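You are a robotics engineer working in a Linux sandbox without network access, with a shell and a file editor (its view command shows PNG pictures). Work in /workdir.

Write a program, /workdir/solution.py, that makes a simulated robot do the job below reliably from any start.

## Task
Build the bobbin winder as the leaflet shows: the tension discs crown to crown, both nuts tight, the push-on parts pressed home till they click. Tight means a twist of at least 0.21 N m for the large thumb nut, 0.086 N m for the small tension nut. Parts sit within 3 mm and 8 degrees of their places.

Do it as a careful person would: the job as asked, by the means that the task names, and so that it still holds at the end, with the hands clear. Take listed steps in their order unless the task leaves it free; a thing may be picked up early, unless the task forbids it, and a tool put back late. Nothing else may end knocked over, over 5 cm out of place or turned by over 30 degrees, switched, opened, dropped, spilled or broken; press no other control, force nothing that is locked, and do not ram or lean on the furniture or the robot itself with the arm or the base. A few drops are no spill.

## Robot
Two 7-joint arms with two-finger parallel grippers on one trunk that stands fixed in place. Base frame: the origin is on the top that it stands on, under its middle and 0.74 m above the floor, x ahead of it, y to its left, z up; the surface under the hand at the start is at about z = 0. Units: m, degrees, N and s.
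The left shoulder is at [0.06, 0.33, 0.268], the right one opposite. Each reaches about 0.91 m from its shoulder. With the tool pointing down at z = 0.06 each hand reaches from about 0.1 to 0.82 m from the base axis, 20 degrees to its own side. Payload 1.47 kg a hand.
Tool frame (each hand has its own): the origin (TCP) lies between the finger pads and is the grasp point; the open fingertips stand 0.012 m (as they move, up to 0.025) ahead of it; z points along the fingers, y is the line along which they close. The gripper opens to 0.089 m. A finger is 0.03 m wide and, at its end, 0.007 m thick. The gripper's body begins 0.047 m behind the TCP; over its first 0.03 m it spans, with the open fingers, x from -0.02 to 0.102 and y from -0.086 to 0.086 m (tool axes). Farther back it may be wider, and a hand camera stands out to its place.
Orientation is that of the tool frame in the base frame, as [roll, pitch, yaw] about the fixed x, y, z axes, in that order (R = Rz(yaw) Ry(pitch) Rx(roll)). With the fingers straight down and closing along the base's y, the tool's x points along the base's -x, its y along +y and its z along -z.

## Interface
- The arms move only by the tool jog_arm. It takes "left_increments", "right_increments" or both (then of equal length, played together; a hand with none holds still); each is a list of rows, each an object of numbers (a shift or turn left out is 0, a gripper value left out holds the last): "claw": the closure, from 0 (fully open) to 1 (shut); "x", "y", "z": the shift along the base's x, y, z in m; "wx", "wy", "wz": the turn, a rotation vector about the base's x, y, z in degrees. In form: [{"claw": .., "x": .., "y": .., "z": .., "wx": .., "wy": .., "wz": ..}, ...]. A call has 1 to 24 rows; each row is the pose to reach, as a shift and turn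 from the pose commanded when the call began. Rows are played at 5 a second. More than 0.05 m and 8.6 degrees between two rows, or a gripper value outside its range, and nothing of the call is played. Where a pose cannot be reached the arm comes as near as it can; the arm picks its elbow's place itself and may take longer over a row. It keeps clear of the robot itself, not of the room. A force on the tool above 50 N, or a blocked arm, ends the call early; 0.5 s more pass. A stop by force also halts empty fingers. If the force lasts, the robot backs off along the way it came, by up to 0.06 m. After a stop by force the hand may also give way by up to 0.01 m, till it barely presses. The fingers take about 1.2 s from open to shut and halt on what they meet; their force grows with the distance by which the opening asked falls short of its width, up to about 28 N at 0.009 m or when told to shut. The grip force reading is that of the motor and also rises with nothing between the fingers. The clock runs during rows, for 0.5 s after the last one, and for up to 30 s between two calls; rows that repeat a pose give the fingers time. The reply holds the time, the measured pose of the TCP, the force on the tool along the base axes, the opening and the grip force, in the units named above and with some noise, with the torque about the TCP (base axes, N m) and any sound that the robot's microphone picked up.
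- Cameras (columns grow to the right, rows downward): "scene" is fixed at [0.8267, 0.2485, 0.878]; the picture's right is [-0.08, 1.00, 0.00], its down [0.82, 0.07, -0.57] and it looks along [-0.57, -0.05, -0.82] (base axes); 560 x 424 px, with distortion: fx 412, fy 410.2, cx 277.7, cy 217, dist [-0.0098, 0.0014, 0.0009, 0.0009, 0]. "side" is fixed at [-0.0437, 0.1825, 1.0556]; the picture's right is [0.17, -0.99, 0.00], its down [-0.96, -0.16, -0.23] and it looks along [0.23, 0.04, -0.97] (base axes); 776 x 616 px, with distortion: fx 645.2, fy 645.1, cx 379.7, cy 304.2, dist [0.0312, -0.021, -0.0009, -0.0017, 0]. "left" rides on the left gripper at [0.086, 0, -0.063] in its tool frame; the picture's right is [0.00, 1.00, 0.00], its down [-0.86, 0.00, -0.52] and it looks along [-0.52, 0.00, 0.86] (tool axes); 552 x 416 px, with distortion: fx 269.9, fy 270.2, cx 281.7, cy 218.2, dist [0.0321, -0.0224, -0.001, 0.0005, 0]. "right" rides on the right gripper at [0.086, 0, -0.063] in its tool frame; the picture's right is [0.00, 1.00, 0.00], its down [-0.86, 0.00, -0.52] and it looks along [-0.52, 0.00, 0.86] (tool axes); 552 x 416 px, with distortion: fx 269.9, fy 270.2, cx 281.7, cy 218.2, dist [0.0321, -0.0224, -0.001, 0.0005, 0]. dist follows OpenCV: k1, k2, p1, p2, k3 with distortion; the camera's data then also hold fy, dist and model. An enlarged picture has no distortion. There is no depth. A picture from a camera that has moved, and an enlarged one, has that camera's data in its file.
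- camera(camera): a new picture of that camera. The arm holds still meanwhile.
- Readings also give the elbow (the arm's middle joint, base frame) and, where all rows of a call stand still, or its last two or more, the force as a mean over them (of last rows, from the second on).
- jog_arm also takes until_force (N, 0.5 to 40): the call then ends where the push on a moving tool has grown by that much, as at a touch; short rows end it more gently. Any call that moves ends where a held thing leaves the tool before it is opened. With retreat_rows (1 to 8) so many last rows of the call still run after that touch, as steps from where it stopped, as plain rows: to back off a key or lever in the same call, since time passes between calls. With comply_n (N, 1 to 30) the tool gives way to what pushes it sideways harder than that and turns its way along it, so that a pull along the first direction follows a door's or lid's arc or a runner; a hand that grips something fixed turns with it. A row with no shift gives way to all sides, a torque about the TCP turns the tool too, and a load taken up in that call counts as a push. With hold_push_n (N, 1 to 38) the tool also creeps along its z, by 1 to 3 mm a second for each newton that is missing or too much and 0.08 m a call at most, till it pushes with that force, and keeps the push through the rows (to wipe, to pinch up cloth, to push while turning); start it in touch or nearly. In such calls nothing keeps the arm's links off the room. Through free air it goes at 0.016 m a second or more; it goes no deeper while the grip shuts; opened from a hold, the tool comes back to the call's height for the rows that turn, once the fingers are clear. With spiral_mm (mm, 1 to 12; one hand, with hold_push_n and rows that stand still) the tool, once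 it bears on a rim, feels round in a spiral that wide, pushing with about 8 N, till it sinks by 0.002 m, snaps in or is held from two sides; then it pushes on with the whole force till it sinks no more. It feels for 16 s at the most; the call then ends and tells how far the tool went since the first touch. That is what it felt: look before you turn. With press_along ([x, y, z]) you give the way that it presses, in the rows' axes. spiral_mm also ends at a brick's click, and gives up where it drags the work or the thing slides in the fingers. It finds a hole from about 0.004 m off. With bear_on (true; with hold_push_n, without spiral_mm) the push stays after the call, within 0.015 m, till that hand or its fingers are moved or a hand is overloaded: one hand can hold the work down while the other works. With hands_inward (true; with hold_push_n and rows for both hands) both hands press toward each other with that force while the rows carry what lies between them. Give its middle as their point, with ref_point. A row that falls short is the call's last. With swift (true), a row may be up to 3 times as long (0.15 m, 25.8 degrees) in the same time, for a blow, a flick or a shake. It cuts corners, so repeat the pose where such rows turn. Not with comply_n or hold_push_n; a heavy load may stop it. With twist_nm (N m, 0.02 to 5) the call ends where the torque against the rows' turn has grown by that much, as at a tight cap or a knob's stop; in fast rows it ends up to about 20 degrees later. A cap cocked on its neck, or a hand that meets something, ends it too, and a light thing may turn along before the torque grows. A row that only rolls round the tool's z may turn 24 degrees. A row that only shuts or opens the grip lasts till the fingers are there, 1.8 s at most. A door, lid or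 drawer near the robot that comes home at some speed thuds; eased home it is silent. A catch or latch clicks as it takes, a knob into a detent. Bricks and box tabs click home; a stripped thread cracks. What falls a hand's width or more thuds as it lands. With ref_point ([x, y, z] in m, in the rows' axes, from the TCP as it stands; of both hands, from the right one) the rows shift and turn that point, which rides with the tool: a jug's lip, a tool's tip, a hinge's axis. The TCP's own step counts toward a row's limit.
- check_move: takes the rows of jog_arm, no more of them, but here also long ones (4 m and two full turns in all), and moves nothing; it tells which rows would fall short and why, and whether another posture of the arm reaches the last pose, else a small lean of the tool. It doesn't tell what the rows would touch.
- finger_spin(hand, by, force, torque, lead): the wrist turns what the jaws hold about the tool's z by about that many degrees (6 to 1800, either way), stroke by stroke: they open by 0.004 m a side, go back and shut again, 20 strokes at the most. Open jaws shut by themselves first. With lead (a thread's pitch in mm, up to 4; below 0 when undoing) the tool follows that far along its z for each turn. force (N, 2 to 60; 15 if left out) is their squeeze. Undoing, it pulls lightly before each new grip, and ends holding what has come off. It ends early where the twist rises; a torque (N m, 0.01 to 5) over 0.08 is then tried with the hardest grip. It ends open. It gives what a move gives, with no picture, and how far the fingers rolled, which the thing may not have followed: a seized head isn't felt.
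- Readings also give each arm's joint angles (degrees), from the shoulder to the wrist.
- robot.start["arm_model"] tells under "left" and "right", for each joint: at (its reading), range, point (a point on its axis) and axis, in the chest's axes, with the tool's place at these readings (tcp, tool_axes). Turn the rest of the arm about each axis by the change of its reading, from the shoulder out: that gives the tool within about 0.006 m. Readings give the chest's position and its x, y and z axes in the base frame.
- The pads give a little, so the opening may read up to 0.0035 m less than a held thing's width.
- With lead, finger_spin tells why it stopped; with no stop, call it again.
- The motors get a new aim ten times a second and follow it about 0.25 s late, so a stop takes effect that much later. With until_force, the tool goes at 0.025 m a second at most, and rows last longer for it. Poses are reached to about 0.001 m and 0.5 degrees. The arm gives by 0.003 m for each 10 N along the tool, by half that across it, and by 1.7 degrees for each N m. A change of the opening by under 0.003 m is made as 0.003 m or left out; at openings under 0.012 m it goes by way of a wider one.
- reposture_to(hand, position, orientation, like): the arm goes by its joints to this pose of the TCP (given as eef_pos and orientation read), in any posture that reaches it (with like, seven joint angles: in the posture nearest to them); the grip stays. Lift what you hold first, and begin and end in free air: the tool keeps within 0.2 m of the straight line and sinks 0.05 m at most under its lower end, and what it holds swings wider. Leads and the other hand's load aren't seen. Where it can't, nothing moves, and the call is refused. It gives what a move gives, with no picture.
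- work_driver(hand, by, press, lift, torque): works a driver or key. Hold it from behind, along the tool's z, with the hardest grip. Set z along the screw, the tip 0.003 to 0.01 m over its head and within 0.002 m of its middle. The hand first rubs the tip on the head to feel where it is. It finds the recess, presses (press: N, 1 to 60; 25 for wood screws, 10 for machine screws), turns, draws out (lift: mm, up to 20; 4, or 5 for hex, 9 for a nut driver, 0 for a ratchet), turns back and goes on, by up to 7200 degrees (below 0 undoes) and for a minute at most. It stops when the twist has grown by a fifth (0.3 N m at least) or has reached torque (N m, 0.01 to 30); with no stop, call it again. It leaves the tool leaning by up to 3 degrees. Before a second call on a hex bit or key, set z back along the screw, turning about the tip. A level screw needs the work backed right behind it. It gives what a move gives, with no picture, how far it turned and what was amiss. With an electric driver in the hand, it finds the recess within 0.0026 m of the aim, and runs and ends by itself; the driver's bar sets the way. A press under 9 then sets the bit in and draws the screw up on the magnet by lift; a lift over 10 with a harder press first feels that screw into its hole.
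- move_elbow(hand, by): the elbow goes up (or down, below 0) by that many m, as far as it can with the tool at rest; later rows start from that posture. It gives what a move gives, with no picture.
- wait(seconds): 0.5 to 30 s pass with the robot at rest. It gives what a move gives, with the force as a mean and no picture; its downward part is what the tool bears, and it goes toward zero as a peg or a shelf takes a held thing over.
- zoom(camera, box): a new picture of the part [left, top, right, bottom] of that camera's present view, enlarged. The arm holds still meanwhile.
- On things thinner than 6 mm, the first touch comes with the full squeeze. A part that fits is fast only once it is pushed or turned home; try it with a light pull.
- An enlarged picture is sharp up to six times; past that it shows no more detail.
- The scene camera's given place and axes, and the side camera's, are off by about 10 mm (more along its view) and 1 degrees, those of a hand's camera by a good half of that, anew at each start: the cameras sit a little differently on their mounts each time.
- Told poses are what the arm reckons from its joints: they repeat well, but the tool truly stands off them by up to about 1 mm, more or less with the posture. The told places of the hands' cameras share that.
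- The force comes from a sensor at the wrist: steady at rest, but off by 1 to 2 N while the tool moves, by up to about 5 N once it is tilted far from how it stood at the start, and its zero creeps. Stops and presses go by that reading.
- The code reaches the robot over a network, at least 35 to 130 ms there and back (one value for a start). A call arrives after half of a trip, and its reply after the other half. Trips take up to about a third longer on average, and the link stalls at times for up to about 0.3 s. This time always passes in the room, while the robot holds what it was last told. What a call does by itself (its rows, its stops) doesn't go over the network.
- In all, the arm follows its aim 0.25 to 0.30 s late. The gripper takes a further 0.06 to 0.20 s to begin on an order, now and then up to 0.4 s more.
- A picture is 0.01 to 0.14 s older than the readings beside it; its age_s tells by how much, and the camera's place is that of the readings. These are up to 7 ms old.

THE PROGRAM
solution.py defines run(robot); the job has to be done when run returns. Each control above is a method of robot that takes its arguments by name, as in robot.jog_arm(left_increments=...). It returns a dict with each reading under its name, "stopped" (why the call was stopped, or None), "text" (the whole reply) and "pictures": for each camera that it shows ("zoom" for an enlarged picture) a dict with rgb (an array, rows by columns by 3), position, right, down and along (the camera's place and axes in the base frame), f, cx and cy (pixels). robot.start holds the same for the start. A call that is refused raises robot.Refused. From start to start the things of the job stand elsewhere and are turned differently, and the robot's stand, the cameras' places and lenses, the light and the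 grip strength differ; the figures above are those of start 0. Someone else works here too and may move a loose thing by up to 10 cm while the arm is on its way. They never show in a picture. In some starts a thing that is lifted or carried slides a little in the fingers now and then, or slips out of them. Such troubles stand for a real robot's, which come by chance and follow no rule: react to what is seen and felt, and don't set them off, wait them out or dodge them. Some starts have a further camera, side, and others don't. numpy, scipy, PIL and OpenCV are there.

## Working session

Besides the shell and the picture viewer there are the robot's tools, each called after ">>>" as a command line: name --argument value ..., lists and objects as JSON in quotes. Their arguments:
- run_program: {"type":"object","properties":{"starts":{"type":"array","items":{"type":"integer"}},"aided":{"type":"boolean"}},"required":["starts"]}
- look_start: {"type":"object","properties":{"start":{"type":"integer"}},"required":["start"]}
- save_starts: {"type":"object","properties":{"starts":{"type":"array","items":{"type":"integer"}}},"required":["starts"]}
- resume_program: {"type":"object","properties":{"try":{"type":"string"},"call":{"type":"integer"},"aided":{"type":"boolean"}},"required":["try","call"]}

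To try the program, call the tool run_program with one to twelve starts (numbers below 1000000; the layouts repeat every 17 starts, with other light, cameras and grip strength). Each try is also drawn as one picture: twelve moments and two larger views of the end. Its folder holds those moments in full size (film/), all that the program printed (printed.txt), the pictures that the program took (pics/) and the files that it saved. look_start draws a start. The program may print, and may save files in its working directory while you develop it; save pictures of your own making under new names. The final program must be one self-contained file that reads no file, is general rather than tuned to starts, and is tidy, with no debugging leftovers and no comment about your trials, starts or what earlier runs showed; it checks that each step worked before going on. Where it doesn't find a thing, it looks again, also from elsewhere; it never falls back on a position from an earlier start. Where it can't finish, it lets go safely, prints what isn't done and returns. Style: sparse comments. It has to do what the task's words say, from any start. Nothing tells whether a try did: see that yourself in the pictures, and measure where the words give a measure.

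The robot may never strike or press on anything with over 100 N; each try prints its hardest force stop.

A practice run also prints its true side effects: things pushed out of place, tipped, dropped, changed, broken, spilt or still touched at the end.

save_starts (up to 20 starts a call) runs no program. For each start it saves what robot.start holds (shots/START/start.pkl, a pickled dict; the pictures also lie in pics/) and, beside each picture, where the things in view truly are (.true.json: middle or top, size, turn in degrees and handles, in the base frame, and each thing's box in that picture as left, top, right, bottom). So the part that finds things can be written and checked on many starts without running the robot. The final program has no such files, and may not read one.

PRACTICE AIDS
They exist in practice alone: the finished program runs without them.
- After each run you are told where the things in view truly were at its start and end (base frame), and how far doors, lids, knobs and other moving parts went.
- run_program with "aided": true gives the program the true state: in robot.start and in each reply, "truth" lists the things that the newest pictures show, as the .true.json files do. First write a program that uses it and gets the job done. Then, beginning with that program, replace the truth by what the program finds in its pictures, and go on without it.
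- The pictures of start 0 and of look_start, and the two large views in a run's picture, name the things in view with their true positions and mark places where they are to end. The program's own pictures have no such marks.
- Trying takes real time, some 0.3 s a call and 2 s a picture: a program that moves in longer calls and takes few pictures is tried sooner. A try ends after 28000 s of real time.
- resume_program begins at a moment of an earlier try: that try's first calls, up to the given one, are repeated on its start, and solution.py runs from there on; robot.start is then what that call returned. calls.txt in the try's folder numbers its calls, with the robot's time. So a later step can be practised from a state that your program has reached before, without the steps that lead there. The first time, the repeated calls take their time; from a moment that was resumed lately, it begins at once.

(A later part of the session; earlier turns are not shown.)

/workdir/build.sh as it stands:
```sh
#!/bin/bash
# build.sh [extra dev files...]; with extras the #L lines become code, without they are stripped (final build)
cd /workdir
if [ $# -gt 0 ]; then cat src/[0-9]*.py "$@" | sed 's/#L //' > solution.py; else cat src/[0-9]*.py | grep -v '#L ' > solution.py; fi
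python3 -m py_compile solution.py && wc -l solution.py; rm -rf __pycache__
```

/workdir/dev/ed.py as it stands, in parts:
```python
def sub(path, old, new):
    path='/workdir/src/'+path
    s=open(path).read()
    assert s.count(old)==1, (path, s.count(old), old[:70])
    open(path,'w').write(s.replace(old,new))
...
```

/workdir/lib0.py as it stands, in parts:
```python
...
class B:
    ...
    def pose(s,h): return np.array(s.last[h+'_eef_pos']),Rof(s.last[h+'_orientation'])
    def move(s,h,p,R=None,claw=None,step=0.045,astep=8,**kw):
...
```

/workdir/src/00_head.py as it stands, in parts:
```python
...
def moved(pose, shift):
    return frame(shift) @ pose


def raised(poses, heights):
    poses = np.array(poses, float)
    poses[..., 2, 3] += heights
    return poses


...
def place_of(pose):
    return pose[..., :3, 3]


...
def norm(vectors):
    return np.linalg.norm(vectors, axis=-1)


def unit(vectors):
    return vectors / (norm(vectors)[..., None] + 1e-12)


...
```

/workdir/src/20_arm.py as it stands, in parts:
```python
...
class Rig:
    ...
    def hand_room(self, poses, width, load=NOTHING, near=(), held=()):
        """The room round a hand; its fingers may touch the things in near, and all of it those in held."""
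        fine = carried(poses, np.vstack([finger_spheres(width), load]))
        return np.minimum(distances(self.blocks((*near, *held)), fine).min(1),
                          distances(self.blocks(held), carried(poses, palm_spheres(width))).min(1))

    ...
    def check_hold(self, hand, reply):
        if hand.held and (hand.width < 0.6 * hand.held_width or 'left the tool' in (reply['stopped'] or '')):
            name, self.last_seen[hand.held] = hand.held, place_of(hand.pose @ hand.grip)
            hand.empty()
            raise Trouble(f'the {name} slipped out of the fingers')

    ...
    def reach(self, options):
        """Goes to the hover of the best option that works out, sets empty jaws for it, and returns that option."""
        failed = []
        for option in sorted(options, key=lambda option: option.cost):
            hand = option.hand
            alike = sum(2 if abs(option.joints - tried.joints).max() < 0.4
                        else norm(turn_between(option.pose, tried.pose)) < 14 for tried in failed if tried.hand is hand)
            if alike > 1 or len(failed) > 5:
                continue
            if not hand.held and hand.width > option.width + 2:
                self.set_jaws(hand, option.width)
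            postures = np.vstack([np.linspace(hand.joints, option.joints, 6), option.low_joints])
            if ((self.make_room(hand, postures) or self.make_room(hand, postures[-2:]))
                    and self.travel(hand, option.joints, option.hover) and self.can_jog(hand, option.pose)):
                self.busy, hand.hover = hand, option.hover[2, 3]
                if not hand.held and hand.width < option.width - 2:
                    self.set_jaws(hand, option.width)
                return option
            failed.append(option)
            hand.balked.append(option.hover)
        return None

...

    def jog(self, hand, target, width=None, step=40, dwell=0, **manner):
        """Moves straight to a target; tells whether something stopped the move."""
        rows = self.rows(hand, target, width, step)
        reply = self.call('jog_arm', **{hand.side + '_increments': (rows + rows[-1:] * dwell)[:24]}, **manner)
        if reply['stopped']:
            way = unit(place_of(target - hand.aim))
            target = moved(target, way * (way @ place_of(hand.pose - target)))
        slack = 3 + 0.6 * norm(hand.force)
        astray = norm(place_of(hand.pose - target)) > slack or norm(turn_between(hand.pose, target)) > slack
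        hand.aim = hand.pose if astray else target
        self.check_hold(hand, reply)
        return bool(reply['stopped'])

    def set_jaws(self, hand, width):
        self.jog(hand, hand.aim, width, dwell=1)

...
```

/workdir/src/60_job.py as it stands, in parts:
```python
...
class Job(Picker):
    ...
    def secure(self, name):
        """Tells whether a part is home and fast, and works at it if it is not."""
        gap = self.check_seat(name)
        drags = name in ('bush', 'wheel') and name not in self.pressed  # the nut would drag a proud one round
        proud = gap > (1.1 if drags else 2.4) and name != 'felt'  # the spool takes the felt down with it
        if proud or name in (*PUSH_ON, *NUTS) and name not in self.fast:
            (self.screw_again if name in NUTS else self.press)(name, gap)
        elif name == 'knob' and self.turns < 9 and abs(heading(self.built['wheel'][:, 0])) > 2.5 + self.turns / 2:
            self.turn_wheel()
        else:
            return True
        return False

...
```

```bash
cd /workdir/dev; cat > /tmp/e.py <<'E'
from ed import *
sub('20_arm.py', '''            if not hand.held and hand.width > option.width + 2:
                self.set_jaws(hand, option.width)
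''', '''            clear = self.hand_room(hand.pose[None], option.width, held=('unseen', 'met'))[0] > 0
            if clear and not hand.held and hand.width > option.width + 2:
                self.set_jaws(hand, option.width)
''')
sub('20_arm.py', '''                if not hand.held and hand.width < option.width - 2:
''', '''                if not hand.held and abs(hand.width - option.width) > 2:
''')
sub('20_arm.py', '''    def jog(self, hand, target, width=None, step=40, dwell=0, **manner):
        """Moves straight to a target; tells whether something stopped the move."""
''', '''    def jog(self, hand, target, width=None, step=40, dwell=0, sidesteps=3, **manner):
        """Moves straight to a target; tells whether something stopped the move.

        Where the robot will not pass so close by one of its columns, the hand goes up or down a little farther off."""
''')
sub('20_arm.py', '''        hand.aim = hand.pose if astray else target
        self.check_hold(hand, reply)
        return bool(reply['stopped'])
''', '''        hand.aim, rest = hand.pose if astray else target, (target - hand.pose)[2, 3]
        self.check_hold(hand, reply)
        if sidesteps and 'would meet' in reply['text'] and abs(rest) > 1 and norm(hand.force) < 8:
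            columns = np.array([0 * Z, *(each.foot for each in self.hands)])
            hand.aim, away = hand.pose, min(place_of(hand.pose) * [1, 1, 0] - columns, key=norm)
            self.jog(hand, moved(hand.aim, 1.2 * unit(away)), sidesteps=0)
            return self.jog(hand, raised(hand.aim, rest), width, step, dwell, sidesteps - 1, **manner)
        return bool(reply['stopped'])
''')
sub('60_job.py', '''        drags = name in ('bush', 'wheel') and name not in self.pressed  # the nut would drag a proud one round
        proud = gap > (1.1 if drags else 2.4) and name != 'felt'  # the spool takes the felt down with it
''', '''        drags = name in ('bush', 'wheel') and 'bush' in self.built  # the nut would drag a proud one round
        allowed = 1.1 if drags and name not in self.pressed else 2.4
        proud = gap > allowed and name != 'felt'  # the spool takes the felt down with it
''')
E
cat ed.py; PYTHONPATH=.:$PYTHONPATH python3 /tmp/e.py; cd ..; ./build.sh dev/trace.py
```

```text
def sub(path, old, new):
    path='/workdir/src/'+path
    s=open(path).read()
    assert s.count(old)==1, (path, s.count(old), old[:70])
    open(path,'w').write(s.replace(old,new))
def between(path, a, b, new):
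    path='/workdir/src/'+path
    s=open(path).read()
    assert s.count(a)==1, (path, s.count(a), a)
    i=s.index(a); k=s.index(b,i+1) if b else len(s)
    open(path,'w').write(s[:i]+new+s[k:])
2363 solution.py
```

>>> run_program --starts '[123,140,157,119]'

```text
start 123: the program ran to its end; ended at 1841 s after 1360 calls; force stops 0; side effects: none; picture: runs/061_start123/film.png
truly, at the start (base frame, m): axle bush middle [0.188, 0.417, 0.012], turned -44.0 degrees; drive wheel middle [0.237, 0.133, 0.013], turned 10.0 degrees; flat washer middle [0.08, -0.04, 0.021], turned -90.0 degrees; bobbin spindle middle [0.006, 0.115, 0.018], turned -132.0 degrees; steel bobbin middle [0.239, 0.412, 0.006], turned -69.0 degrees; tension disc middle [0.08, -0.095, 0.022], turned -90.0 degrees; tension disc middle [0.08, -0.15, 0.022], turned -90.0 degrees; tension spring middle [0.161, -0.103, 0.019], turned -89.0 degrees; felt pad middle [0.135, -0.04, 0.022], turned -90.0 degrees; mint thread spool middle [0.29, -0.027, 0.028], turned -35.0 degrees; large thumb nut middle [-0.029, 0.277, 0.008], turned 19.0 degrees; crank knob middle [0.074, 0.455, 0.01], turned -31.0 degrees; rubber tyre middle [0.135, -0.15, 0.024], turned -90.0 degrees; small tension nut middle [0.261, 0.302, 0.006], turned -55.0 degrees; guide post middle [-0.048, -0.14, 0.007], turned 50.0 degrees; spool pin middle [0.19, -0.04, 0.047], turned -90.0 degrees
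truly, at the end (base frame, m): axle bush middle [0.115, 0.22, 0.03], turned 96.0 degrees; drive wheel middle [0.115, 0.22, 0.031], turned -89.0 degrees; flat washer middle [0.114, 0.22, 0.043], turned -128.0 degrees; bobbin spindle middle [0.115, 0.151, 0.034], turned 159.0 degrees; steel bobbin middle [0.114, 0.15, 0.044], turned -161.0 degrees; tension disc middle [0.083, 0.098, 0.026], turned -87.0 degrees; tension disc middle [0.083, 0.098, 0.03], turned -54.0 degrees; tension spring middle [0.083, 0.098, 0.039], turned -144.0 degrees; felt pad middle [0.127, 0.045, 0.022], turned -121.0 degrees; mint thread spool middle [0.127, 0.044, 0.052], turned 10.0 degrees; large thumb nut middle [0.115, 0.22, 0.052], turned -17.0 degrees; crank knob middle [0.115, 0.177, 0.044], turned -107.0 degrees; rubber tyre middle [0.115, 0.151, 0.022], turned -20.0 degrees; small tension nut middle [0.083, 0.098, 0.052], turned -76.0 degrees; guide post middle [0.15, 0.098, 0.025], turned -33.0 degrees; spool pin middle [0.127, 0.045, 0.047], turned -77.0 degrees
Mishap: the fingers missed the spindle.
On its bush the wheel cannot pass the arm's foot, so the bush comes off and goes in after it.
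The bobbin winder is built: tyre clicked, large nut tight at 0.32 N m, knob clicked, small nut tight at 0.13 N m, guide post clicked, spool pin clicked, stopper clicked
t 1840.6 cpu 236

start 140: the program ran to its end; ended at 739 s after 637 calls; force stops 0; side effects: none; picture: runs/061_start140/film.png
truly, at the start (base frame, m): axle bush middle [0.188, 0.417, 0.012], turned -44.0 degrees; drive wheel middle [0.237, 0.133, 0.013], turned 10.0 degrees; flat washer middle [0.08, -0.04, 0.021], turned -90.0 degrees; bobbin spindle middle [0.006, 0.115, 0.018], turned -132.0 degrees; steel bobbin middle [0.239, 0.412, 0.006], turned -69.0 degrees; tension disc middle [0.08, -0.095, 0.022], turned -90.0 degrees; tension disc middle [0.08, -0.15, 0.022], turned -90.0 degrees; tension spring middle [0.161, -0.103, 0.019], turned -89.0 degrees; felt pad middle [0.135, -0.04, 0.022], turned -90.0 degrees; mint thread spool middle [0.29, -0.027, 0.028], turned -35.0 degrees; large thumb nut middle [-0.029, 0.277, 0.008], turned 19.0 degrees; rubber tyre middle [0.135, -0.15, 0.024], turned -90.0 degrees; small tension nut middle [0.261, 0.302, 0.006], turned -55.0 degrees; guide post middle [-0.048, -0.14, 0.007], turned 50.0 degrees; spool pin middle [0.19, -0.04, 0.047], turned -90.0 degrees; spool stopper middle [0.19, -0.15, 0.027], turned -90.0 degrees
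truly, at the end (base frame, m): axle bush middle [0.115, 0.22, 0.031], turned 85.0 degrees; drive wheel middle [0.115, 0.219, 0.031], turned -88.0 degrees; flat washer middle [0.115, 0.22, 0.044], turned -81.0 degrees; bobbin spindle middle [0.115, 0.15, 0.034], turned -121.0 degrees; steel bobbin middle [0.115, 0.15, 0.044], turned -158.0 degrees; tension disc middle [0.08, -0.095, 0.022], turned -90.0 degrees; tension disc middle [0.08, -0.15, 0.022], turned -90.0 degrees; tension spring middle [0.161, -0.103, 0.019], turned -89.0 degrees; felt pad middle [0.135, -0.04, 0.022], turned -90.0 degrees; mint thread spool middle [0.29, -0.027, 0.028], turned -35.0 degrees; large thumb nut middle [-0.051, 0.298, 0.013], turned -164.0 degrees; rubber tyre middle [0.115, 0.15, 0.022], turned -136.0 degrees; small tension nut middle [0.261, 0.302, 0.006], turned -55.0 degrees; guide post middle [-0.048, -0.14, 0.007], turned 50.0 degrees; spool pin middle [0.19, -0.04, 0.047], turned -90.0 degrees; spool stopper middle [0.19, -0.15, 0.027], turned -90.0 degrees
On its bush the wheel cannot pass the arm's foot, so the bush comes off and goes in after it.
Mishap: the large nut slipped out of the fingers.
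Mishap: the large nut is out of reach.
Mishap: the large nut is out of reach.
Mishap: the large nut is out of reach.
Mishap: the large nut is out of reach.
Mishap: the large nut is out of reach.
Mishap: the large nut is out of reach.
Mishap: the large nut is out of reach.
Mishap: the large nut is out of reach.
Mishap: the large nut is out of reach.
Mishap: the large nut is out of reach.
Mishap: the large nut is out of reach.
Mishap: the large nut is out of reach.
Mishap: the large nut is out of reach.
Mishap: the large nut is out of reach.
Mishap: the large nut is out of reach.
Stopped: the large nut is out of reach. Not done: large nut, knob, lower disc, upper disc, spring, small nut, guide post, spool pin, felt, spool, stopper
t 738.8 cpu 154

start 157: the program ran to its end; ended at 3284 s after 3376 calls; force stops 0; side effects: none; picture: runs/061_start157/film.png
truly, at the start (base frame, m): axle bush middle [0.188, 0.417, 0.012], turned -44.0 degrees; drive wheel middle [0.237, 0.133, 0.013], turned 10.0 degrees; flat washer middle [0.08, -0.04, 0.021], turned -90.0 degrees; bobbin spindle middle [0.006, 0.115, 0.018], turned -132.0 degrees; steel bobbin middle [0.239, 0.412, 0.006], turned -69.0 degrees; tension disc middle [0.08, -0.095, 0.022], turned -90.0 degrees; tension disc middle [0.08, -0.15, 0.022], turned -90.0 degrees; tension spring middle [0.161, -0.103, 0.019], turned -89.0 degrees; felt pad middle [0.135, -0.04, 0.022], turned -90.0 degrees; mint thread spool middle [0.29, -0.027, 0.028], turned -35.0 degrees; large thumb nut middle [-0.029, 0.277, 0.008], turned 19.0 degrees; crank knob middle [0.074, 0.455, 0.01], turned -31.0 degrees; rubber tyre middle [0.135, -0.15, 0.024], turned -90.0 degrees; small tension nut middle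 [0.261, 0.302, 0.006], turned -55.0 degrees; guide post middle [-0.048, -0.14, 0.007], turned 50.0 degrees; spool pin middle [0.19, -0.04, 0.047], turned -90.0 degrees
truly, at the end (base frame, m): axle bush middle [0.115, 0.22, 0.03], turned 66.0 degrees; drive wheel middle [0.115, 0.22, 0.032], turned -89.0 degrees; flat washer middle [0.115, 0.221, 0.043], turned -73.0 degrees; bobbin spindle middle [0.115, 0.151, 0.034], turned -154.0 degrees; steel bobbin middle [0.115, 0.151, 0.044], turned -171.0 degrees; tension disc middle [0.083, 0.098, 0.026], turned -126.0 degrees; tension disc middle [0.083, 0.098, 0.03], turned -140.0 degrees; tension spring middle [0.082, 0.098, 0.039], turned -141.0 degrees; felt pad middle [0.126, 0.047, 0.023], turned -98.0 degrees; mint thread spool middle [0.126, 0.05, 0.053], turned -36.0 degrees; large thumb nut middle [0.115, 0.22, 0.052], turned 46.0 degrees; crank knob middle [0.116, 0.178, 0.044], turned -102.0 degrees; rubber tyre middle [0.115, 0.151, 0.022], turned -123.0 degrees; small tension nut middle [0.083, 0.098, 0.052], turned -74.0 degrees; guide post middle [0.15, 0.098, 0.025], turned 66.0 degrees; spool pin middle [0.126, 0.049, 0.048], turned -94.0 degrees
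Mishap: the fingers missed the bush.
On its bush the wheel cannot pass the arm's foot, so the bush comes off and goes in after it.
Mishap: the stopper is not in its place.
Mishap: the stopper is not where it was.
Mishap: the stopper is not where it was.
Mishap: the stopper is not where it was.
Mishap: the stopper is not where it was.
Mishap: the stopper is not where it was.
Mishap: the stopper is not where it was.
Stopped: the stopper was not found. Not done: stopper
t 3283.9 cpu 445

start 119: the program ran to its end; ended at 1429 s after 913 calls; force stops 0; side effects: none; picture: runs/061_start119/film.png
truly, at the start (base frame, m): axle bush middle [0.319, 0.433, 0.012], turned 97.0 degrees; drive wheel middle [0.618, 0.34, 0.013], turned 71.0 degrees; flat washer middle [0.17, 0.057, 0.021], turned -135.0 degrees; bobbin spindle middle [0.436, 0.312, 0.018], turned 147.0 degrees; steel bobbin middle [0.407, 0.418, 0.006], turned -159.0 degrees; tension disc middle [0.131, 0.018, 0.022], turned -135.0 degrees; tension disc middle [0.092, -0.021, 0.022], turned -135.0 degrees; tension spring middle [0.19, -0.014, 0.018], turned -65.0 degrees; felt pad middle [0.209, 0.018, 0.022], turned -135.0 degrees; mint thread spool middle [0.039, -0.155, 0.028], turned 16.0 degrees; large thumb nut middle [0.251, 0.348, 0.008], turned -65.0 degrees; crank knob middle [0.495, 0.156, 0.01], turned -21.0 degrees; rubber tyre middle [0.131, -0.06, 0.024], turned -135.0 degrees; small tension nut middle [0.507, 0.491, 0.006], turned 167.0 degrees; guide post middle [0.308, 0.027, 0.007], turned -25.0 degrees; spool pin middle [0.247, -0.021, 0.047], turned -135.0 degrees
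truly, at the end (base frame, m): axle bush middle [0.378, 0.216, 0.03], turned 27.0 degrees; drive wheel middle [0.378, 0.216, 0.031], turned -135.0 degrees; flat washer middle [0.379, 0.215, 0.043], turned -119.0 degrees; bobbin spindle middle [0.329, 0.167, 0.034], turned -114.0 degrees; steel bobbin middle [0.329, 0.167, 0.044], turned -166.0 degrees; tension disc middle [0.27, 0.152, 0.026], turned -81.0 degrees; tension disc middle [0.269, 0.152, 0.03], turned -139.0 degrees; tension spring middle [0.269, 0.151, 0.039], turned -13.0 degrees; felt pad middle [0.264, 0.083, 0.022], turned -125.0 degrees; mint thread spool middle [0.263, 0.084, 0.052], turned 92.0 degrees; large thumb nut middle [0.378, 0.216, 0.052], turned -104.0 degrees; crank knob middle [0.348, 0.186, 0.044], turned 46.0 degrees; rubber tyre middle [0.329, 0.167, 0.022], turned -110.0 degrees; small tension nut middle [0.269, 0.152, 0.052], turned 0.0 degrees; guide post middle [0.317, 0.105, 0.025], turned 127.0 degrees; spool pin middle [0.263, 0.084, 0.047], turned -121.0 degrees
Mishap: the spindle slipped out of the fingers.
The bobbin winder is built: tyre clicked, large nut tight at 0.37 N m, knob clicked, small nut tight at 0.14 N m, guide post clicked, spool pin clicked, stopper clicked
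t 1428.5 cpu 152
```

```bash
cd /workdir; n=$(grep -n "===== large nut" runs/061_start140/log.txt | cut -d: -f1); sed -n "$n,+60p" runs/061_start140/log.txt | cut -c1-230
```

```text
===== large nut 566.8 110.321791408
  REFUSED reposture_to {'hand': 'left', 'position': '[0.195, 0.096, 0.42]', 'orientation': '[180.0, 0.0, 30.0]', 'like': '[129.296, -52.208, -32.518, 114.709, -26.965, 110.443, 127.886]'} reposture_to was refused: it found no way 
  [569.1] reposture_to hand:left like:[105, -41, -34, 114, -22, 101, 118] -> [271.8 103.  406.4] w27.9 F [-0.1 -0.5  0.4] dq 7.0  | 
  REFUSED reposture_to {'hand': 'left', 'position': '[0.195, 0.096, 0.42]', 'orientation': '[180.0, 0.0, 30.0]', 'like': '[129.296, -52.208, -32.518, 114.709, -26.965, 110.443, 127.886]'} reposture_to was refused: it found no way 
  [570.1] reposture_to hand:left like:[113, -45, -32, 114, -23, 105, 121] -> [227.9  97.1 416.2] w27.9 F [-0.1 -0.4  0.5] dq 8.0  | 
  REFUSED reposture_to {'hand': 'left', 'position': '[0.195, 0.096, 0.42]', 'orientation': '[180.0, 0.0, 30.0]', 'like': '[129.296, -52.208, -32.518, 114.709, -26.965, 110.443, 127.886]'} reposture_to was refused: it found no way 
  [572.6] reposture_to hand:left like:[114, -52, -33, 115, -27, 110, 38] -> [251.4 139.1 419.8] w27.9 F [-0.2 -0.6  0.4] dq 6.0  | 
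  REFUSED reposture_to {'hand': 'left', 'position': '[0.16, 0.157, 0.33]', 'orientation': '[180.0, 0.0, -60.0]', 'like': '[127.374, -72.754, -28.268, 138.738, -28.658, 109.39, 48.039]'} reposture_to was refused: it found no way th
  REFUSED reposture_to {'hand': 'left', 'position': '[0.204, 0.146, 0.376]', 'orientation': '[179.591, 0.621, -52.507]', 'like': '[117.887, -61.177, -29.734, 126.969, -26.529, 108.745, 40.919]'} reposture_to was refused: it found 
  [574.0] reposture_to hand:left like:[113, -55, -30, 121, -25, 108, 37] -> [227.1 142.1 398.4] w27.9 F [ 0.1 -0.3  0.6] dq 1.0  | 
  REFUSED reposture_to {'hand': 'left', 'position': '[0.204, 0.146, 0.376]', 'orientation': '[179.591, 0.621, -52.507]', 'like': '[117.887, -61.177, -29.734, 126.969, -26.529, 108.745, 40.919]'} reposture_to was refused: it found 
  [575.2] reposture_to hand:left like:[129, -52, -33, 115, -27, 110, 38] -> [195.3  95.4 419.8] w27.9 F [-0.1 -0.5  0. ] dq 2.0  | 
  [587.0] reposture_to hand:right like:[63, 14, 47, 111, 24, 67, 87] -> [-190.2   95.5  216.3] w32.3 F [-0.2  0.5  0.1] dq 1.0  | 
  REFUSED reposture_to {'hand': 'right', 'position': '[-0.029, 0.277, 0.097]', 'orientation': '[-180.0, -0.0, -103.414]', 'like': '[98.362, 35.367, -0.0, 89.578, -0.005, 55.062, -158.214]'} reposture_to was refused: it found no wa
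  [590.3] reposture_to hand:right like:[81, 24, 23, 100, 12, 61, -36] -> [-115.5  195.5  155.2] w32.3 F [-0.3  0.6  0. ] dq 1.0  | 
  REFUSED reposture_to {'hand': 'right', 'position': '[-0.029, 0.277, 0.097]', 'orientation': '[-180.0, -0.0, -103.414]', 'like': '[98.362, 35.367, -0.0, 89.578, -0.005, 55.062, -158.214]'} reposture_to was refused: it found no wa
  [592.3] reposture_to hand:right like:[90, 30, 11, 95, 6, 58, -97] -> [-72.2 237.8 121.2] w32.3 F [-0.2  0.3 -0.4] dq 1.0  | 
  REFUSED reposture_to {'hand': 'right', 'position': '[-0.029, 0.277, 0.097]', 'orientation': '[-180.0, -0.0, -103.414]', 'like': '[98.362, 35.367, -0.0, 89.578, -0.005, 55.062, -158.214]'} reposture_to was refused: it found no wa
  [595.4] reposture_to hand:left like:[129, -52, -33, 115, -27, 110, 128] -> [195.   96.2 419.7] w27.9 F [-0.2 -0.2  0.4] dq 6.0  | 
  REFUSED reposture_to {'hand': 'right', 'position': '[-0.029, 0.277, 0.097]', 'orientation': '[-180.0, -0.0, -103.414]', 'like': '[68.098, 42.756, 40.104, 88.26, -30.262, 60.225, -140.588]'} reposture_to was refused: it found no 
  [596.7] reposture_to hand:right like:[79, 36, 26, 92, -12, 59, -118] -> [-52.8 250.2  98.7] w32.3 F [ 0.3  0.8 -0.5] dq 2.0  | 
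  REFUSED reposture_to {'hand': 'right', 'position': '[-0.029, 0.277, 0.097]', 'orientation': '[-180.0, -0.0, -103.414]', 'like': '[68.098, 42.756, 40.104, 88.26, -30.262, 60.225, -140.588]'} reposture_to was refused: it found no 
  REFUSED reposture_to {'hand': 'right', 'position': '[-0.042, 0.262, 0.096]', 'orientation': '[179.709, -2.995, -118.235]', 'like': '[72.599, 39.828, 34.202, 89.83, -22.131, 59.813, -129.244]'} reposture_to was refused: it found 
  REFUSED reposture_to {'hand': 'right', 'position': '[-0.053, 0.25, 0.152]', 'orientation': '[-179.872, -5.652, -133.605]', 'like': '[76.522, 33.168, 29.645, 88.047, -12.136, 66.201, -118.66]'} reposture_to was refused: it found 
  [598.3] reposture_to hand:right like:[77, 35, 29, 90, -13, 63, -118] -> [-52.4 250.9 124.8] w32.3 F [ 0.3  0.6 -0.4] dq 0.0  | 
  REFUSED reposture_to {'hand': 'right', 'position': '[-0.053, 0.25, 0.152]', 'orientation': '[-179.872, -5.652, -133.605]', 'like': '[76.522, 33.168, 29.645, 88.047, -12.136, 66.201, -118.66]'} reposture_to was refused: it found 
  REFUSED reposture_to {'hand': 'right', 'position': '[-0.053, 0.251, 0.138]', 'orientation': '[-179.847, -5.653, -133.804]', 'like': '[76.611, 34.134, 29.322, 88.924, -12.618, 64.451, -118.33]'} reposture_to was refused: it found
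  REFUSED reposture_to {'hand': 'right', 'position': '[-0.052, 0.251, 0.152]', 'orientation': '[-179.828, -5.665, -133.983]', 'like': '[76.48, 33.305, 29.627, 87.829, -12.177, 66.31, -118.374]'} reposture_to was refused: it found 
  REFUSED reposture_to {'hand': 'right', 'position': '[-0.052, 0.251, 0.138]', 'orientation': '[-179.824, -5.659, -133.993]', 'like': '[76.59, 34.203, 29.313, 88.815, -12.639, 64.505, -118.187]'} reposture_to was refused: it found
  [599.5] reposture_to hand:right like:[77, 35, 29, 89, -13, 64, -118] -> [-51.8 251.3 131. ] w32.3 F [-0.3  0.4 -0.2] dq 0.0  | 
  REFUSED reposture_to {'hand': 'right', 'position': '[-0.052, 0.251, 0.138]', 'orientation': '[-179.824, -5.659, -133.993]', 'like': '[76.59, 34.203, 29.313, 88.815, -12.639, 64.505, -118.187]'} reposture_to was refused: it found
  REFUSED reposture_to {'hand': 'right', 'position': '[-0.029, 0.277, 0.097]', 'orientation': '[180.0, 0.0, 76.586]', 'like': '[98.36, 35.359, -0.0, 89.592, -0.005, 55.057, 21.783]'} reposture_to was refused: it found no way there
  REFUSED reposture_to {'hand': 'right', 'position': '[-0.043, 0.262, 0.106]', 'orientation': '[-176.169, -0.511, 151.348]', 'like': '[87.48, 35.029, 14.6, 89.396, -6.453, 59.328, -48.208]'} reposture_to was refused: it found no w
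  [601.3] reposture_to hand:right like:[82, 35, 22, 89, -10, 61, -83] -> [-48.3 256.4 117.2] w32.3 F [-0.3  0.5 -0.4] dq 1.0  | 
  REFUSED reposture_to {'hand': 'right', 'position': '[-0.043, 0.262, 0.106]', 'orientation': '[-176.169, -0.511, 151.348]', 'like': '[87.48, 35.029, 14.6, 89.396, -6.453, 59.328, -48.208]'} reposture_to was refused: it found no w
  [603.6] reposture_to hand:right like:[63, 23, 41, 103, -21, 67, -110] -> [  0.7 189.1 165.9] w32.3 F [-0.5  0.7 -0.6] dq 1.0  | 
  REFUSED reposture_to {'hand': 'right', 'position': '[-0.033, 0.263, 0.099]', 'orientation': '[180.0, 18.0, -105.0]', 'like': '[63.974, 31.402, 40.09, 109.807, -47.305, 36.848, -121.532]'} reposture_to was refused: it found no wa
  [604.8] reposture_to hand:right like:[63, 27, 41, 106, -34, 52, -115] -> [ -3.  234.  129.7] w32.3 F [0.  0.2 0.1] dq 1.0  | 
  REFUSED reposture_to {'hand': 'right', 'position': '[-0.033, 0.263, 0.099]', 'orientation': '[180.0, 18.0, -105.0]', 'like': '[63.974, 31.402, 40.09, 109.807, -47.305, 36.848, -121.532]'} reposture_to was refused: it found no wa
  [605.8] reposture_to hand:right like:[64, 29, 40, 108, -41, 44, -118] -> [-15.2 250.9 113.5] w32.3 F [-0.7  0.5 -0.5] dq 1.0  | 
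  REFUSED reposture_to {'hand': 'right', 'position': '[-0.033, 0.263, 0.099]', 'orientation': '[180.0, 18.0, -105.0]', 'like': '[63.974, 31.402, 40.09, 109.807, -47.305, 36.848, -121.532]'} reposture_to was refused: it found no wa
  [607.8] reposture_to hand:right like:[70, 36, 40, 101, -50, 51, -89] -> [-39.5 266.6  98.7] w32.3 F [-0.7  0.6 -0.1] dq 0.0  | 
  [609.6] jog_arm right_increments:2r:claw=0.00 -> [-39.3 266.6  99.2] w88.8 F [-0.2  0.5 -0.1]   | 
  [610.6] wait seconds:0.5 -> [-39.3 266.6  99.2] w88.8 F [-0.6  0.5 -0.1]   | 
  view 105 right at [-29. 277.   8.] 200
  view 106 right at [-29. 277.   8.] 52.800000000000004
   seen [-29. 277.   8.] [('large nut', 81, np.float64(0.73), 0, [-28.3, 277.5, 8.4])]
  [614.4] jog_arm right_increments:2r:claw=0.56 -> [-39.3 266.6  99.1] w39.3 F [-0.4  0.7 -0.3]   | 
  [615.9] reposture_to hand:left like:[114, -52, -33, 115, -27, 110, 128] -> [251.9 139.6 419.7] w27.9 F [-0.1 -0.5  0.3] dq 0.0  | 
  REFUSED reposture_to {'hand': 'right', 'position': '[-0.033, 0.265, 0.096]', 'orientation': '[180.0, 11.999, -112.282]', 'like': '[65.891, 34.668, 40.099, 103.476, -40.809, 45.172, -120.524]'} reposture_to was refused: it found 
  [617.0] reposture_to hand:right like:[68, 35, 40, 102, -46, 48, -105] -> [-36.7 265.3  97. ] w39.3 F [-0.3  0.5 -0.1] dq 1.0  | 
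  REFUSED reposture_to {'hand': 'right', 'position': '[-0.033, 0.265, 0.096]', 'orientation': '[180.0, 11.999, -112.282]', 'like': '[65.891, 34.668, 40.099, 103.476, -40.809, 45.172, -120.524]'} reposture_to was refused: it found 
  [618.2] reposture_to hand:right like:[67, 35, 40, 103, -43, 47, -113] -> [-34.9 265.   96.9] w39.3 F [-0.2  0.8 -0.4] dq 1.0  | 
  REFUSED reposture_to {'hand': 'right', 'position': '[-0.033, 0.265, 0.096]', 'orientation': '[180.0, 11.999, -112.282]', 'like': '[65.891, 34.668, 40.099, 103.476, -40.809, 45.172, -120.524]'} reposture_to was refused: it found 
  [620.1] reposture_to hand:right like:[76, 28, 33, 105, -29, 42, -133] -> [-88.2 257.5 131.9] w39.3 F [-0.3  0.4 -0.6] dq 2.0  | 
  REFUSED reposture_to {'hand': 'right', 'position': '[-0.033, 0.265, 0.096]', 'orientation': '[180.0, 11.999, -112.282]', 'like': '[100.487, 27.513, -0.001, 105.659, -10.735, 37.188, -139.209]'} reposture_to was refused: it found
  [621.3] reposture_to hand:right like:[88, 28, 17, 105, -21, 39, -136] -> [-63.2 257.1 102.6] w39.3 F [-0.3  0.7  0. ] dq 3.0  | 
  REFUSED reposture_to {'hand': 'right', 'position': '[-0.033, 0.265, 0.096]', 'orientation': '[180.0, 11.999, -112.282]', 'like': '[100.487, 27.513, -0.001, 105.659, -10.735, 37.188, -139.209]'} reposture_to was refused: it found
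  [622.3] reposture_to hand:right like:[93, 28, 10, 105, -16, 39, -137] -> [-49.2 260.   95.7] w39.3 F [-0.1  0.6 -0.1] dq 3.0  | 
  REFUSED reposture_to {'hand': 'right', 'position': '[-0.033, 0.265, 0.096]', 'orientation': '[180.0, 11.999, -112.282]', 'like': '[100.487, 27.513, -0.001, 105.659, -10.735, 37.188, -139.209]'} reposture_to was refused: it found
  [624.7] reposture_to hand:right like:[90, 26, 14, 104, -17, 42, -137] -> [-49.4 260.3 120. ] w39.3 F [-0.2  0.7 -0.3] dq 3.0  | 
```

```bash
cd /workdir; n=$(grep -n "===== spool pin" runs/061_start157/log.txt | cut -d: -f1); sed -n "$n,+330p" runs/061_start157/log.txt | grep -v "^  \[\|^  view" | cut -c1-200 | head -130
```

```text
===== spool pin 1815.3 227.340901654
   seen [190. -38.  35.] [('spool pin', 137, np.float64(0.84), 0, [190.1, -39.6, 35.1])]
PICK spool pin right cost 3.7 lean 12 off [-0.32 -1.12  0.  ] [0. 0. 0.] grip [ 0.15  0.   52.04]
GRIP spool pin rest [ 0.02 -0.16  0.   -0.2   0.03  1.09] 0.51
   likely [-0.   -0.01  0.11 -0.02  0.01  0.22] 0.58 free [-0.98  0.05  0.69  0.02  1.04 -0.03] 0.61
GRIP spool pin  [-0.   -0.01  0.11 -0.02  0.01  0.22] 0.58
HOME spool pin [-0.11 -0.2 ] 0.86 26
   ease h 14.32 off [0.01 0.09] F [0. 0. 0.] drift [0. 0.] rot [ 0.03 -0.33 -0.02] w 6.4 
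   ease h 12.42 off [0.01 0.09] F [ 0.2 -0.4  0. ] drift [-0.04  0.  ] rot [ 0.03 -0.33 -0.02] w 6.4 
   ease h 10.22 off [-0.2  -0.01] F [ 0.3 -0.3  0.1] drift [-0.06 -0.04] rot [ 0.03 -0.33 -0.02] w 6.4 
   ease h 8.02 off [-0.19  0.09] F [ 0.4 -0.3  0.3] drift [-0.02 -0.18] rot [ 0.03 -0.33 -0.02] w 6.4 
   ease h 6.64 off [-0.11  0.26] F [ 0.1 -0.8  2.4] drift [-0.02 -0.31] rot [-0.06 -0.3  -0.02] w 6.4 
   ease h 6.22 off [-0.1   0.26] F [0.4 1.2 3.7] drift [-0.13 -0.46] rot [0.16 0.04 0.  ] w 6.4 stuck
   ease h 5.90 off [0.14 0.17] F [0.8 1.1 6.1] drift [-0.22 -0.37] rot [ 0.22 -0.08  0.02] w 6.4 stuck
   ease h 5.29 off [-0.07 -0.06] F [0.7 0.6 8.6] drift [-0.21 -0.17] rot [-0.25  0.07  2.82] w 6.4 
   ease h 3.96 off [-0.38  0.26] F [ 0.9 -1.  11. ] drift [-0.09 -0.13] rot [-0.09 -0.08 -0.06] w 6.4 
   ease h 3.56 off [-0.04  0.01] F [-0.7 -0.1 12.4] drift [-0.12 -0.44] rot [-0.03  0.11  0.  ] w 6.4 stuck
   ease h 1.24 off [-0.21  0.17] F [0.8 1.8 9.8] drift [-0.2  -0.47] rot [ 0.03 -0.02 -3.18] w 6.4 
   ease h -0.23 off [-0.21  0.2 ] F [-0.9 -1.4 13.5] drift [-0.19 -0.36] rot [-0.19 -0.05 -0.26] w 6.4 
EASED spool pin h -0.23 way 8 lift 0.0 snaps 1
CHECK spool pin [ 0.    0.07  0.42 -2.2   1.13  0.  ] 0.75
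===== felt 1860.1 236.048975747
   seen [135. -39.  22.] [('felt', 135, np.float64(0.96), 0, [135.0, -39.6, 22.0])]
PICK felt right cost 8.5 lean 0 off [-0.39 -1.04  0.  ] [-0.  0.  0.] grip [-0.   -0.   22.85]
GRIP felt rest [-0.02  0.15  0.01  0.14  0.08  0.  ] 0.88
   likely [-0.01 -0.01 -0.02  0.15 -0.03 -0.02] 0.93 free [-0.06 -0.01  0.03  0.28 -0.1   0.  ] 0.93
GRIP felt  [-0.01 -0.01 -0.02  0.15 -0.03 -0.02] 0.93
HOME felt [-1.23 -3.16] 0.87 26
   ease h 76.17 off [0.14 0.09] F [0. 0. 0.] drift [0. 0.] rot [ 0.02 -0.05  0.18] w 32.0 
   ease h 74.27 off [0.37 0.12] F [ 0.   0.  -0.1] drift [-0.05  0.07] rot [-0.06 -0.1   0.19] w 32.0 
   ease h 72.16 off [-0.24 -0.66] F [ 0.   0.  -0.1] drift [-0.11  0.25] rot [-0.06 -0.1   0.19] w 32.0 
   ease h 69.97 off [0.16 0.15] F [0.  0.2 0. ] drift [0.22 0.13] rot [-0.06 -0.1   0.19] w 32.0 
   ease h 67.97 off [0.16 0.46] F [-0.3  0.   0.1] drift [0.15 0.24] rot [-0.06 -0.1   0.19] w 32.0 
   ease h 66.06 off [-0.68 -0.65] F [0.1 0.  0. ] drift [-0.11  0.32] rot [ 0.02 -0.05  0.18] w 32.0 
   ease h 17.07 off [-0.33 -0.07] F [ 0.  -0.1  0. ] drift [ 0.23 -0.02] rot [-0.06 -0.1   0.19] w 32.0 
   ease h 15.07 off [-0.43 -0.16] F [0.  0.2 0. ] drift [ 0.26 -0.2 ] rot [-0.06 -0.1   0.19] w 32.0 
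   ease h 13.97 off [0.44 0.42] F [-0.3  0.2  0.2] drift [ 0.34 -0.39] rot [ 0.02 -0.05  0.18] w 32.0 
EASED felt h 13.97 way 70 lift 14.0 snaps 0
CHECK felt [-0.05 -0.12  0.09 -0.51  0.29  0.  ] 0.96
===== spool 1899.7 239.309155382
   seen [291. -25.  28.] [('spool', 135, np.float64(0.74), 0, [290.0, -26.7, 27.8])]
PICK spool right cost 1.0 lean 0 off [-0.68 -1.83  0.  ] [ 0.  0. -0.] grip [ 0.    0.   65.12]
GRIP spool rest [-0.03  0.15 -0.11  0.06  0.37  0.01] 0.85
   likely [ 0.03 -0.04 -0.01  0.03  0.08 -0.02] 0.87 free [ 0.09 -0.04 -0.08  0.03  0.07 -0.01] 0.87
GRIP spool  [ 0.03 -0.04 -0.01  0.03  0.08 -0.02] 0.87
HOME spool [0.29 0.65] 0.83 26
   ease h 71.60 off [-0.14  0.3 ] F [0. 0. 0.] drift [0. 0.] rot [ 0.2   0.03 -0.08] w 26.9 
   ease h 70.70 off [-0.05  0.31] F [ 0.1 -0.2 -0.2] drift [-0.15 -0.07] rot [ 0.2   0.03 -0.08] w 26.9 
   ease h 68.60 off [-0.47 -0.17] F [ 0.1 -0.4 -0.2] drift [-0.3  -0.12] rot [ 0.2   0.03 -0.08] w 26.9 
   ease h 65.89 off [0.   0.25] F [ 0.2 -0.2 -0.3] drift [-0.2  -0.41] rot [ 0.2   0.03 -0.08] w 26.9 
   ease h 63.79 off [0.09 0.07] F [ 0.1 -0.1 -0.2] drift [-0.3  -0.43] rot [ 0.2   0.03 -0.08] w 26.9 
   ease h 62.89 off [-0.12  0.08] F [ 0.1 -0.2 -0.1] drift [-0.32 -0.4 ] rot [ 0.2   0.03 -0.08] w 26.9 
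   ease h 2.09 off [-0.18 -0.29] F [ 0.2 -0.1 -0.2] drift [-0.35 -0.48] rot [ 0.2   0.03 -0.08] w 26.9 
   ease h 0.28 off [0.6  0.22] F [ 0.3 -0.1  0.3] drift [-0.18 -0.59] rot [ 0.2   0.03 -0.08] w 26.9 
   ease h 0.19 off [0.3  0.06] F [-0.2 -1.9  5. ] drift [-0.25 -0.3 ] rot [ 0.11  0.08 -0.08] w 26.9 stuck
   ease h 0.29 off [0.07 0.21] F [ 0.6 -0.3  5.8] drift [-0.31 -0.38] rot [ 0.04 -0.23 -0.17] w 26.9 stuck
EASED spool h 0.29 way 66 lift 0.0 snaps 0
CHECK spool [ 0.37 -0.26  0.56 -0.09 -0.09  0.  ] 0.92
===== stopper 1938.5 241.922924512
   seen [ 191. -149.   25.] [('stopper', 152, np.float64(0.9), 0, [188.9, -149.5, 24.7])]
PICK stopper left cost 4.4 lean 0 off [-1.86 -0.95 -0.  ] [ 0. -0.  0.] grip [-0.   -0.   29.79]
GRIP stopper rest [ 0.51  1.21  0.02  0.03 -0.01 -0.  ] 0.61
   likely [-0.02  0.05  0.07 -0.01  0.   -0.01] 0.62 free [-0.81  0.2   0.84 -0.05 -1.61 -0.01] 0.65
GRIP stopper  [-0.02  0.05  0.07 -0.01  0.   -0.01] 0.62
HOME stopper [-2.24 -0.47] 0.88 26
   ease h 15.92 off [-0.46 -0.18] F [0. 0. 0.] drift [0. 0.] rot [ 0.05  0.17 -0.02] w 15.2 
   ease h 15.01 off [-0.07  0.15] F [ 0.1 -0.2  0. ] drift [ 0.09 -0.23] rot [ 0.26  0.07 -0.02] w 15.2 
   ease h 12.52 off [ 0.02 -0.1 ] F [0.2 0.  0.1] drift [ 0.03 -0.29] rot [ 0.26  0.07 -0.02] w 15.2 
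   ease h 10.42 off [ 0.01 -0.13] F [ 0.1 -0.3  0.3] drift [ 0.1  -0.28] rot [ 0.26  0.07 -0.02] w 15.2 
   ease h 8.91 off [ 0.16 -0.06] F [ 0.1 -0.5  0.9] drift [ 0.18 -0.31] rot [ 0.16  0.07 -0.02] w 15.2 
   ease h 6.81 off [ 0.1 -0.1] F [ 0.  -0.4  0.1] drift [ 0.22 -0.29] rot [ 0.26  0.07 -0.02] w 15.2 
   ease h 4.41 off [ 0.24 -0.14] F [ 0.1 -0.5  0. ] drift [ 0.27 -0.29] rot [ 0.16  0.07 -0.02] w 15.2 
   ease h 2.82 off [ 0.34 -0.26] F [-0.1 -0.6  1.2] drift [ 0.35 -0.22] rot [ 0.16  0.07 -0.02] w 15.2 
   ease h 2.49 off [0.79 0.93] F [-0.6 -0.6  4.3] drift [ 0.47 -0.13] rot [ 0.06  0.07 -0.02] w 15.2 stuck
   ease h 2.40 off [0.39 0.53] F [-0.6 -1.   5.6] drift [-0.07  0.19] rot [-0.14  0.06 -0.02] w 15.2 stuck
   ease h 2.32 off [ 0.64 -0.4 ] F [-0.8 -0.3  9.9] drift [-0.41  0.27] rot [ 0.26  0.07 -2.72] w 15.2 stuck
   ease h 2.23 off [ 0.64 -0.54] F [-0.9 -1.  11. ] drift [-0.31  0.56] rot [-0.16  0.25  2.97] w 15.2 stuck
   ease h 2.01 off [1.2  0.14] F [-1.3 -0.8 15. ] drift [-0.15  0.76] rot [-0.04  0.16 -3.02] w 15.2 stuck
   ease h 2.03 off [ 0.98 -0.69] F [-1.  -0.9 16.8] drift [-0.38  1.26] rot [-0.25  0.15  3.08] w 15.2 stuck
   ease h 2.11 off [0.51 0.19] F [-0.8 -1.5 17.9] drift [-0.16  1.64] rot [-0.24  0.26 -2.73] w 15.2 stuck
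   ease h 1.91 off [1.33 0.06] F [-0.7 -1.1 21.7] drift [-0.35  1.72] rot [-0.34  0.04  2.78] w 15.2 stuck
   ease h 1.61 off [ 1.2  -0.01] F [-0.2 -1.7 23.1] drift [-0.47  2.25] rot [-0.24 -0.14 -3.02] w 15.2 stuck
   ease h 0.32 off [ 0.33 -0.11] F [-0.7 -1.9 23.3] drift [-0.49  2.65] rot [-0.35  0.14  2.97] w 15.2 
   ease h -1.18 off [ 1.23 -0.18] F [-1.5 -0.8 25.6] drift [-0.52  2.58] rot [-0.24  0.15 -0.02] w 15.2 
EASED stopper h -1.18 way 10.5 lift 0.0 snaps 1
CHECK stopper [-0.24  0.47  2.51 -1.61 -0.36 -0.  ] 0.82
   ease h 9.12 off [0.09 0.46] F [0. 0. 0.] drift [0. 0.] rot [ 0.1 -0.   0. ] w 9.1 
   ease h 7.22 off [-0.01 -0.04] F [-0.2 -0.2  0.4] drift [-0.04 -0.23] rot [ 0.1 -0.  -0.1] w 9.1 
   ease h 5.42 off [0.09 0.36] F [-0.1 -0.1  0.6] drift [-0.06 -0.24] rot [ 0.1 -0.   0. ] w 9.1 
   ease h 3.12 off [-0.11 -0.24] F [-0.2 -0.2  0.5] drift [-0.12 -0.43] rot [ 0.1 -0.   0. ] w 9.1 
   ease h 1.42 off [-0.21 -0.04] F [-0.1 -0.1  0.5] drift [-0.09 -0.34] rot [ 0.1 -0.   0. ] w 9.1 
   ease h 0.92 off [ 0.13 -1.02] F [ 0.3 -0.1  3.4] drift [ 0.01 -0.33] rot [-0.1 -0.1  0. ] w 9.1 stuck
   ease h 0.92 off [ 0.03 -0.57] F [ 0.5 -0.5  5.9] drift [-0.02  0.17] rot [-0.2 -0.1  0. ] w 9.1 stuck
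   ease h 0.92 off [ 0.03 -0.61] F [ 0.5 -0.8  7.8] drift [0.02 0.39] rot [-0.3 -0.1  0. ] w 9.1 stuck
   ease h 0.82 off [ 0.39 -0.52] F [ 0.5 -0.8 11.2] drift [0.06 0.6 ] rot [-0.1 -0.   0. ] w 9.1 stuck
   ease h 0.82 off [ 0.23 -0.48] F [ 0.6 -1.  12.9] drift [-0.07  0.77] rot [ 0.  -0.1  0. ] w 9.1 stuck
   ease h 0.72 off [ 0.23 -0.62] F [ 0.5 -1.  14.6] drift [-0.12  0.89] rot [-0.1 -0.1  0. ] w 9.1 stuck
   ease h 0.52 off [ 0.43 -0.91] F [ 0.4 -1.4 18. ] drift [-0.17  1.08] rot [-0.3 -0.1  0. ] w 9.1 stuck
   ease h 0.42 off [ 0.33 -0.76] F [ 0.8 -1.8 19.8] drift [-0.34  1.37] rot [-0.4 -0.1  0. ] w 9.1 stuck
   ease h 0.22 off [ 0.79 -1.26] F [ 2.4 -1.6 22.4] drift [-0.41  1.53] rot [-0.4  0.  -0.1] w 0.0 stuck
   ease h 0.03 off [ 0.95 -1.1 ] F [ 2.4 -1.7 24.9] drift [-0.52  1.96] rot [-0.5  0.1 -0. ] w 0.0 stuck
   ease h 0.03 off [ 0.85 -1.64] F [ 1.5 -1.2 28.8] drift [-0.7   2.31] rot [-0.6  0.1 -0. ] w 0.0 stuck
   ease h 0.02 off [ 0.63 -1.16] F [ 2.  -1.9 30.3] drift [-0.94  2.99] rot [-0.4 -0.1  0. ] w 0.0 stuck
   ease h 0.03 off [ 0.63 -1.3 ] F [ 1.9 -1.5 32.2] drift [-1.02  3.  ] rot [-0.5 -0.1  0. ] w 0.0 stuck
   ease h 0.03 off [ 0.93 -1.5 ] F [ 2.  -1.1 36.1] drift [-1.11  3.  ] rot [-0.5 -0.1  0. ] w 0.0 stuck
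   ease h -0.07 off [ 0.63 -1.94] F [ 2.3 -1.3 37.7] drift [-1.34  3.  ] rot [-0.6 -0.1  0. ] w 0.0 stuck
   ease h -0.17 off [ 0.63 -2.4 ] F [ 2.  -1.4 41.6] drift [-1.38  3.  ] rot [-0.5 -0.1  0.1] w 0.0 stuck
PRESSED stopper h 1.22 snaps 0
CHECK stopper [-0.27  0.04  6.94 -2.75 -0.62 -0.  ] 0.52
   ease h 14.02 off [0.29 0.16] F [0. 0. 0.] drift [0. 0.] rot [0.1 0.  0.1] w 8.0 
   ease h 12.02 off [0.23 0.28] F [-0.2  0.   0.1] drift [-0.14 -0.08] rot [-0.1 -0.1  0.1] w 8.0 
   ease h 9.82 off [ 0.33 -0.22] F [-0.1 -0.2  0.1] drift [-0.28 -0.22] rot [-0.1 -0.1  0.1] w 8.0 
   ease h 7.72 off [-0.01 -0.28] F [-0.1 -0.3  0.1] drift [-0.46 -0.13] rot [ 0.  -0.   0.1] w 8.0 
   ease h 3.12 off [-0.41  0.42] F [ 0.  -0.3  0. ] drift [-0.47 -0.03] rot [ 0.  -0.   0.1] w 8.0 
   ease h 1.12 off [-0.37 -0.22] F [-0.1 -0.1  0.4] drift [-0.26 -0.27] rot [-0.1 -0.1  0.1] w 8.0 
   ease h 1.12 off [-0.27 -0.97] F [-0.1 -0.4  3.8] drift [-0.09 -0.17] rot [-0.2 -0.1  0.1] w 8.0 stuck
   ease h 0.72 off [0.45 0.28] F [-0.1 -0.2  5.5] drift [0.03 0.26] rot [-0.1  0.1  0.1] w 8.0 stuck
   ease h 0.82 off [ 0.55 -0.67] F [ 0.2 -0.2  9.1] drift [-0.21  0.1 ] rot [-0.2  0.1  0.1] w 8.0 stuck
   ease h 0.72 off [ 0.13 -0.78] F [ 0.3 -0.3 10.9] drift [-0.45  0.41] rot [ 0.  -0.1  0.1] w 8.0 stuck
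   ease h 0.72 off [-0.07 -0.32] F [ 0.6 -1.  12.4] drift [-0.48  0.76] rot [-0.1 -0.1  0.1] w 8.0 stuck
   ease h 0.72 off [ 0.18 -1.07] F [ 0.6 -0.7 16.2] drift [-0.38  0.8 ] rot [-0.2 -0.2  0.1] w 8.0 stuck
   ease h 0.62 off [ 0.33 -0.82] F [ 0.2 -1.1 17.7] drift [-0.39  1.25] rot [-0.1 -0.1  0.1] w 8.0 stuck
   ease h 0.62 off [ 0.28 -1.21] F [ 0.4 -1.3 21.2] drift [-0.54  1.53] rot [-0.3 -0.2  0.1] w 8.0 stuck
   ease h 0.52 off [ 0.38 -0.85] F [ 0.7 -2.  22.7] drift [-0.63  1.98] rot [-0.4 -0.2  0.1] w 8.0 stuck
   ease h 0.53 off [ 0.48 -1.5 ] F [ 0.1 -1.1 26.8] drift [-0.73  2.17] rot [-0.5 -0.2  0.1] w 8.0 stuck
   ease h 0.42 off [ 0.02 -1.41] F [ 0.9 -2.4 25.8] drift [-0.96  2.79] rot [-0.3 -0.3  0.1] w 8.0 stuck
   ease h 0.63 off [-2.    7.54] F [ 0.7 -1.4 32.1] drift [-0.86  3.  ] rot [0.5 0.2 0.1] w 8.3 stuck
   ease h 0.53 off [-0.83  4.54] F [-0.1 -0.2 35.1] drift [ 0.22 -0.94] rot [1.2  0.5  0.11] w 8.3 stuck
   ease h 0.43 off [-0.49  1.01] F [ 0.8 -1.9 37.3] drift [ 0.63 -3.  ] rot [0.9 0.4 0.1] w 8.3 stuck
   ease h 0.43 off [0.11 1.07] F [ 0.1 -1.9 39.1] drift [ 0.97 -3.  ] rot [0.8 0.4 0.1] w 8.3 stuck
```

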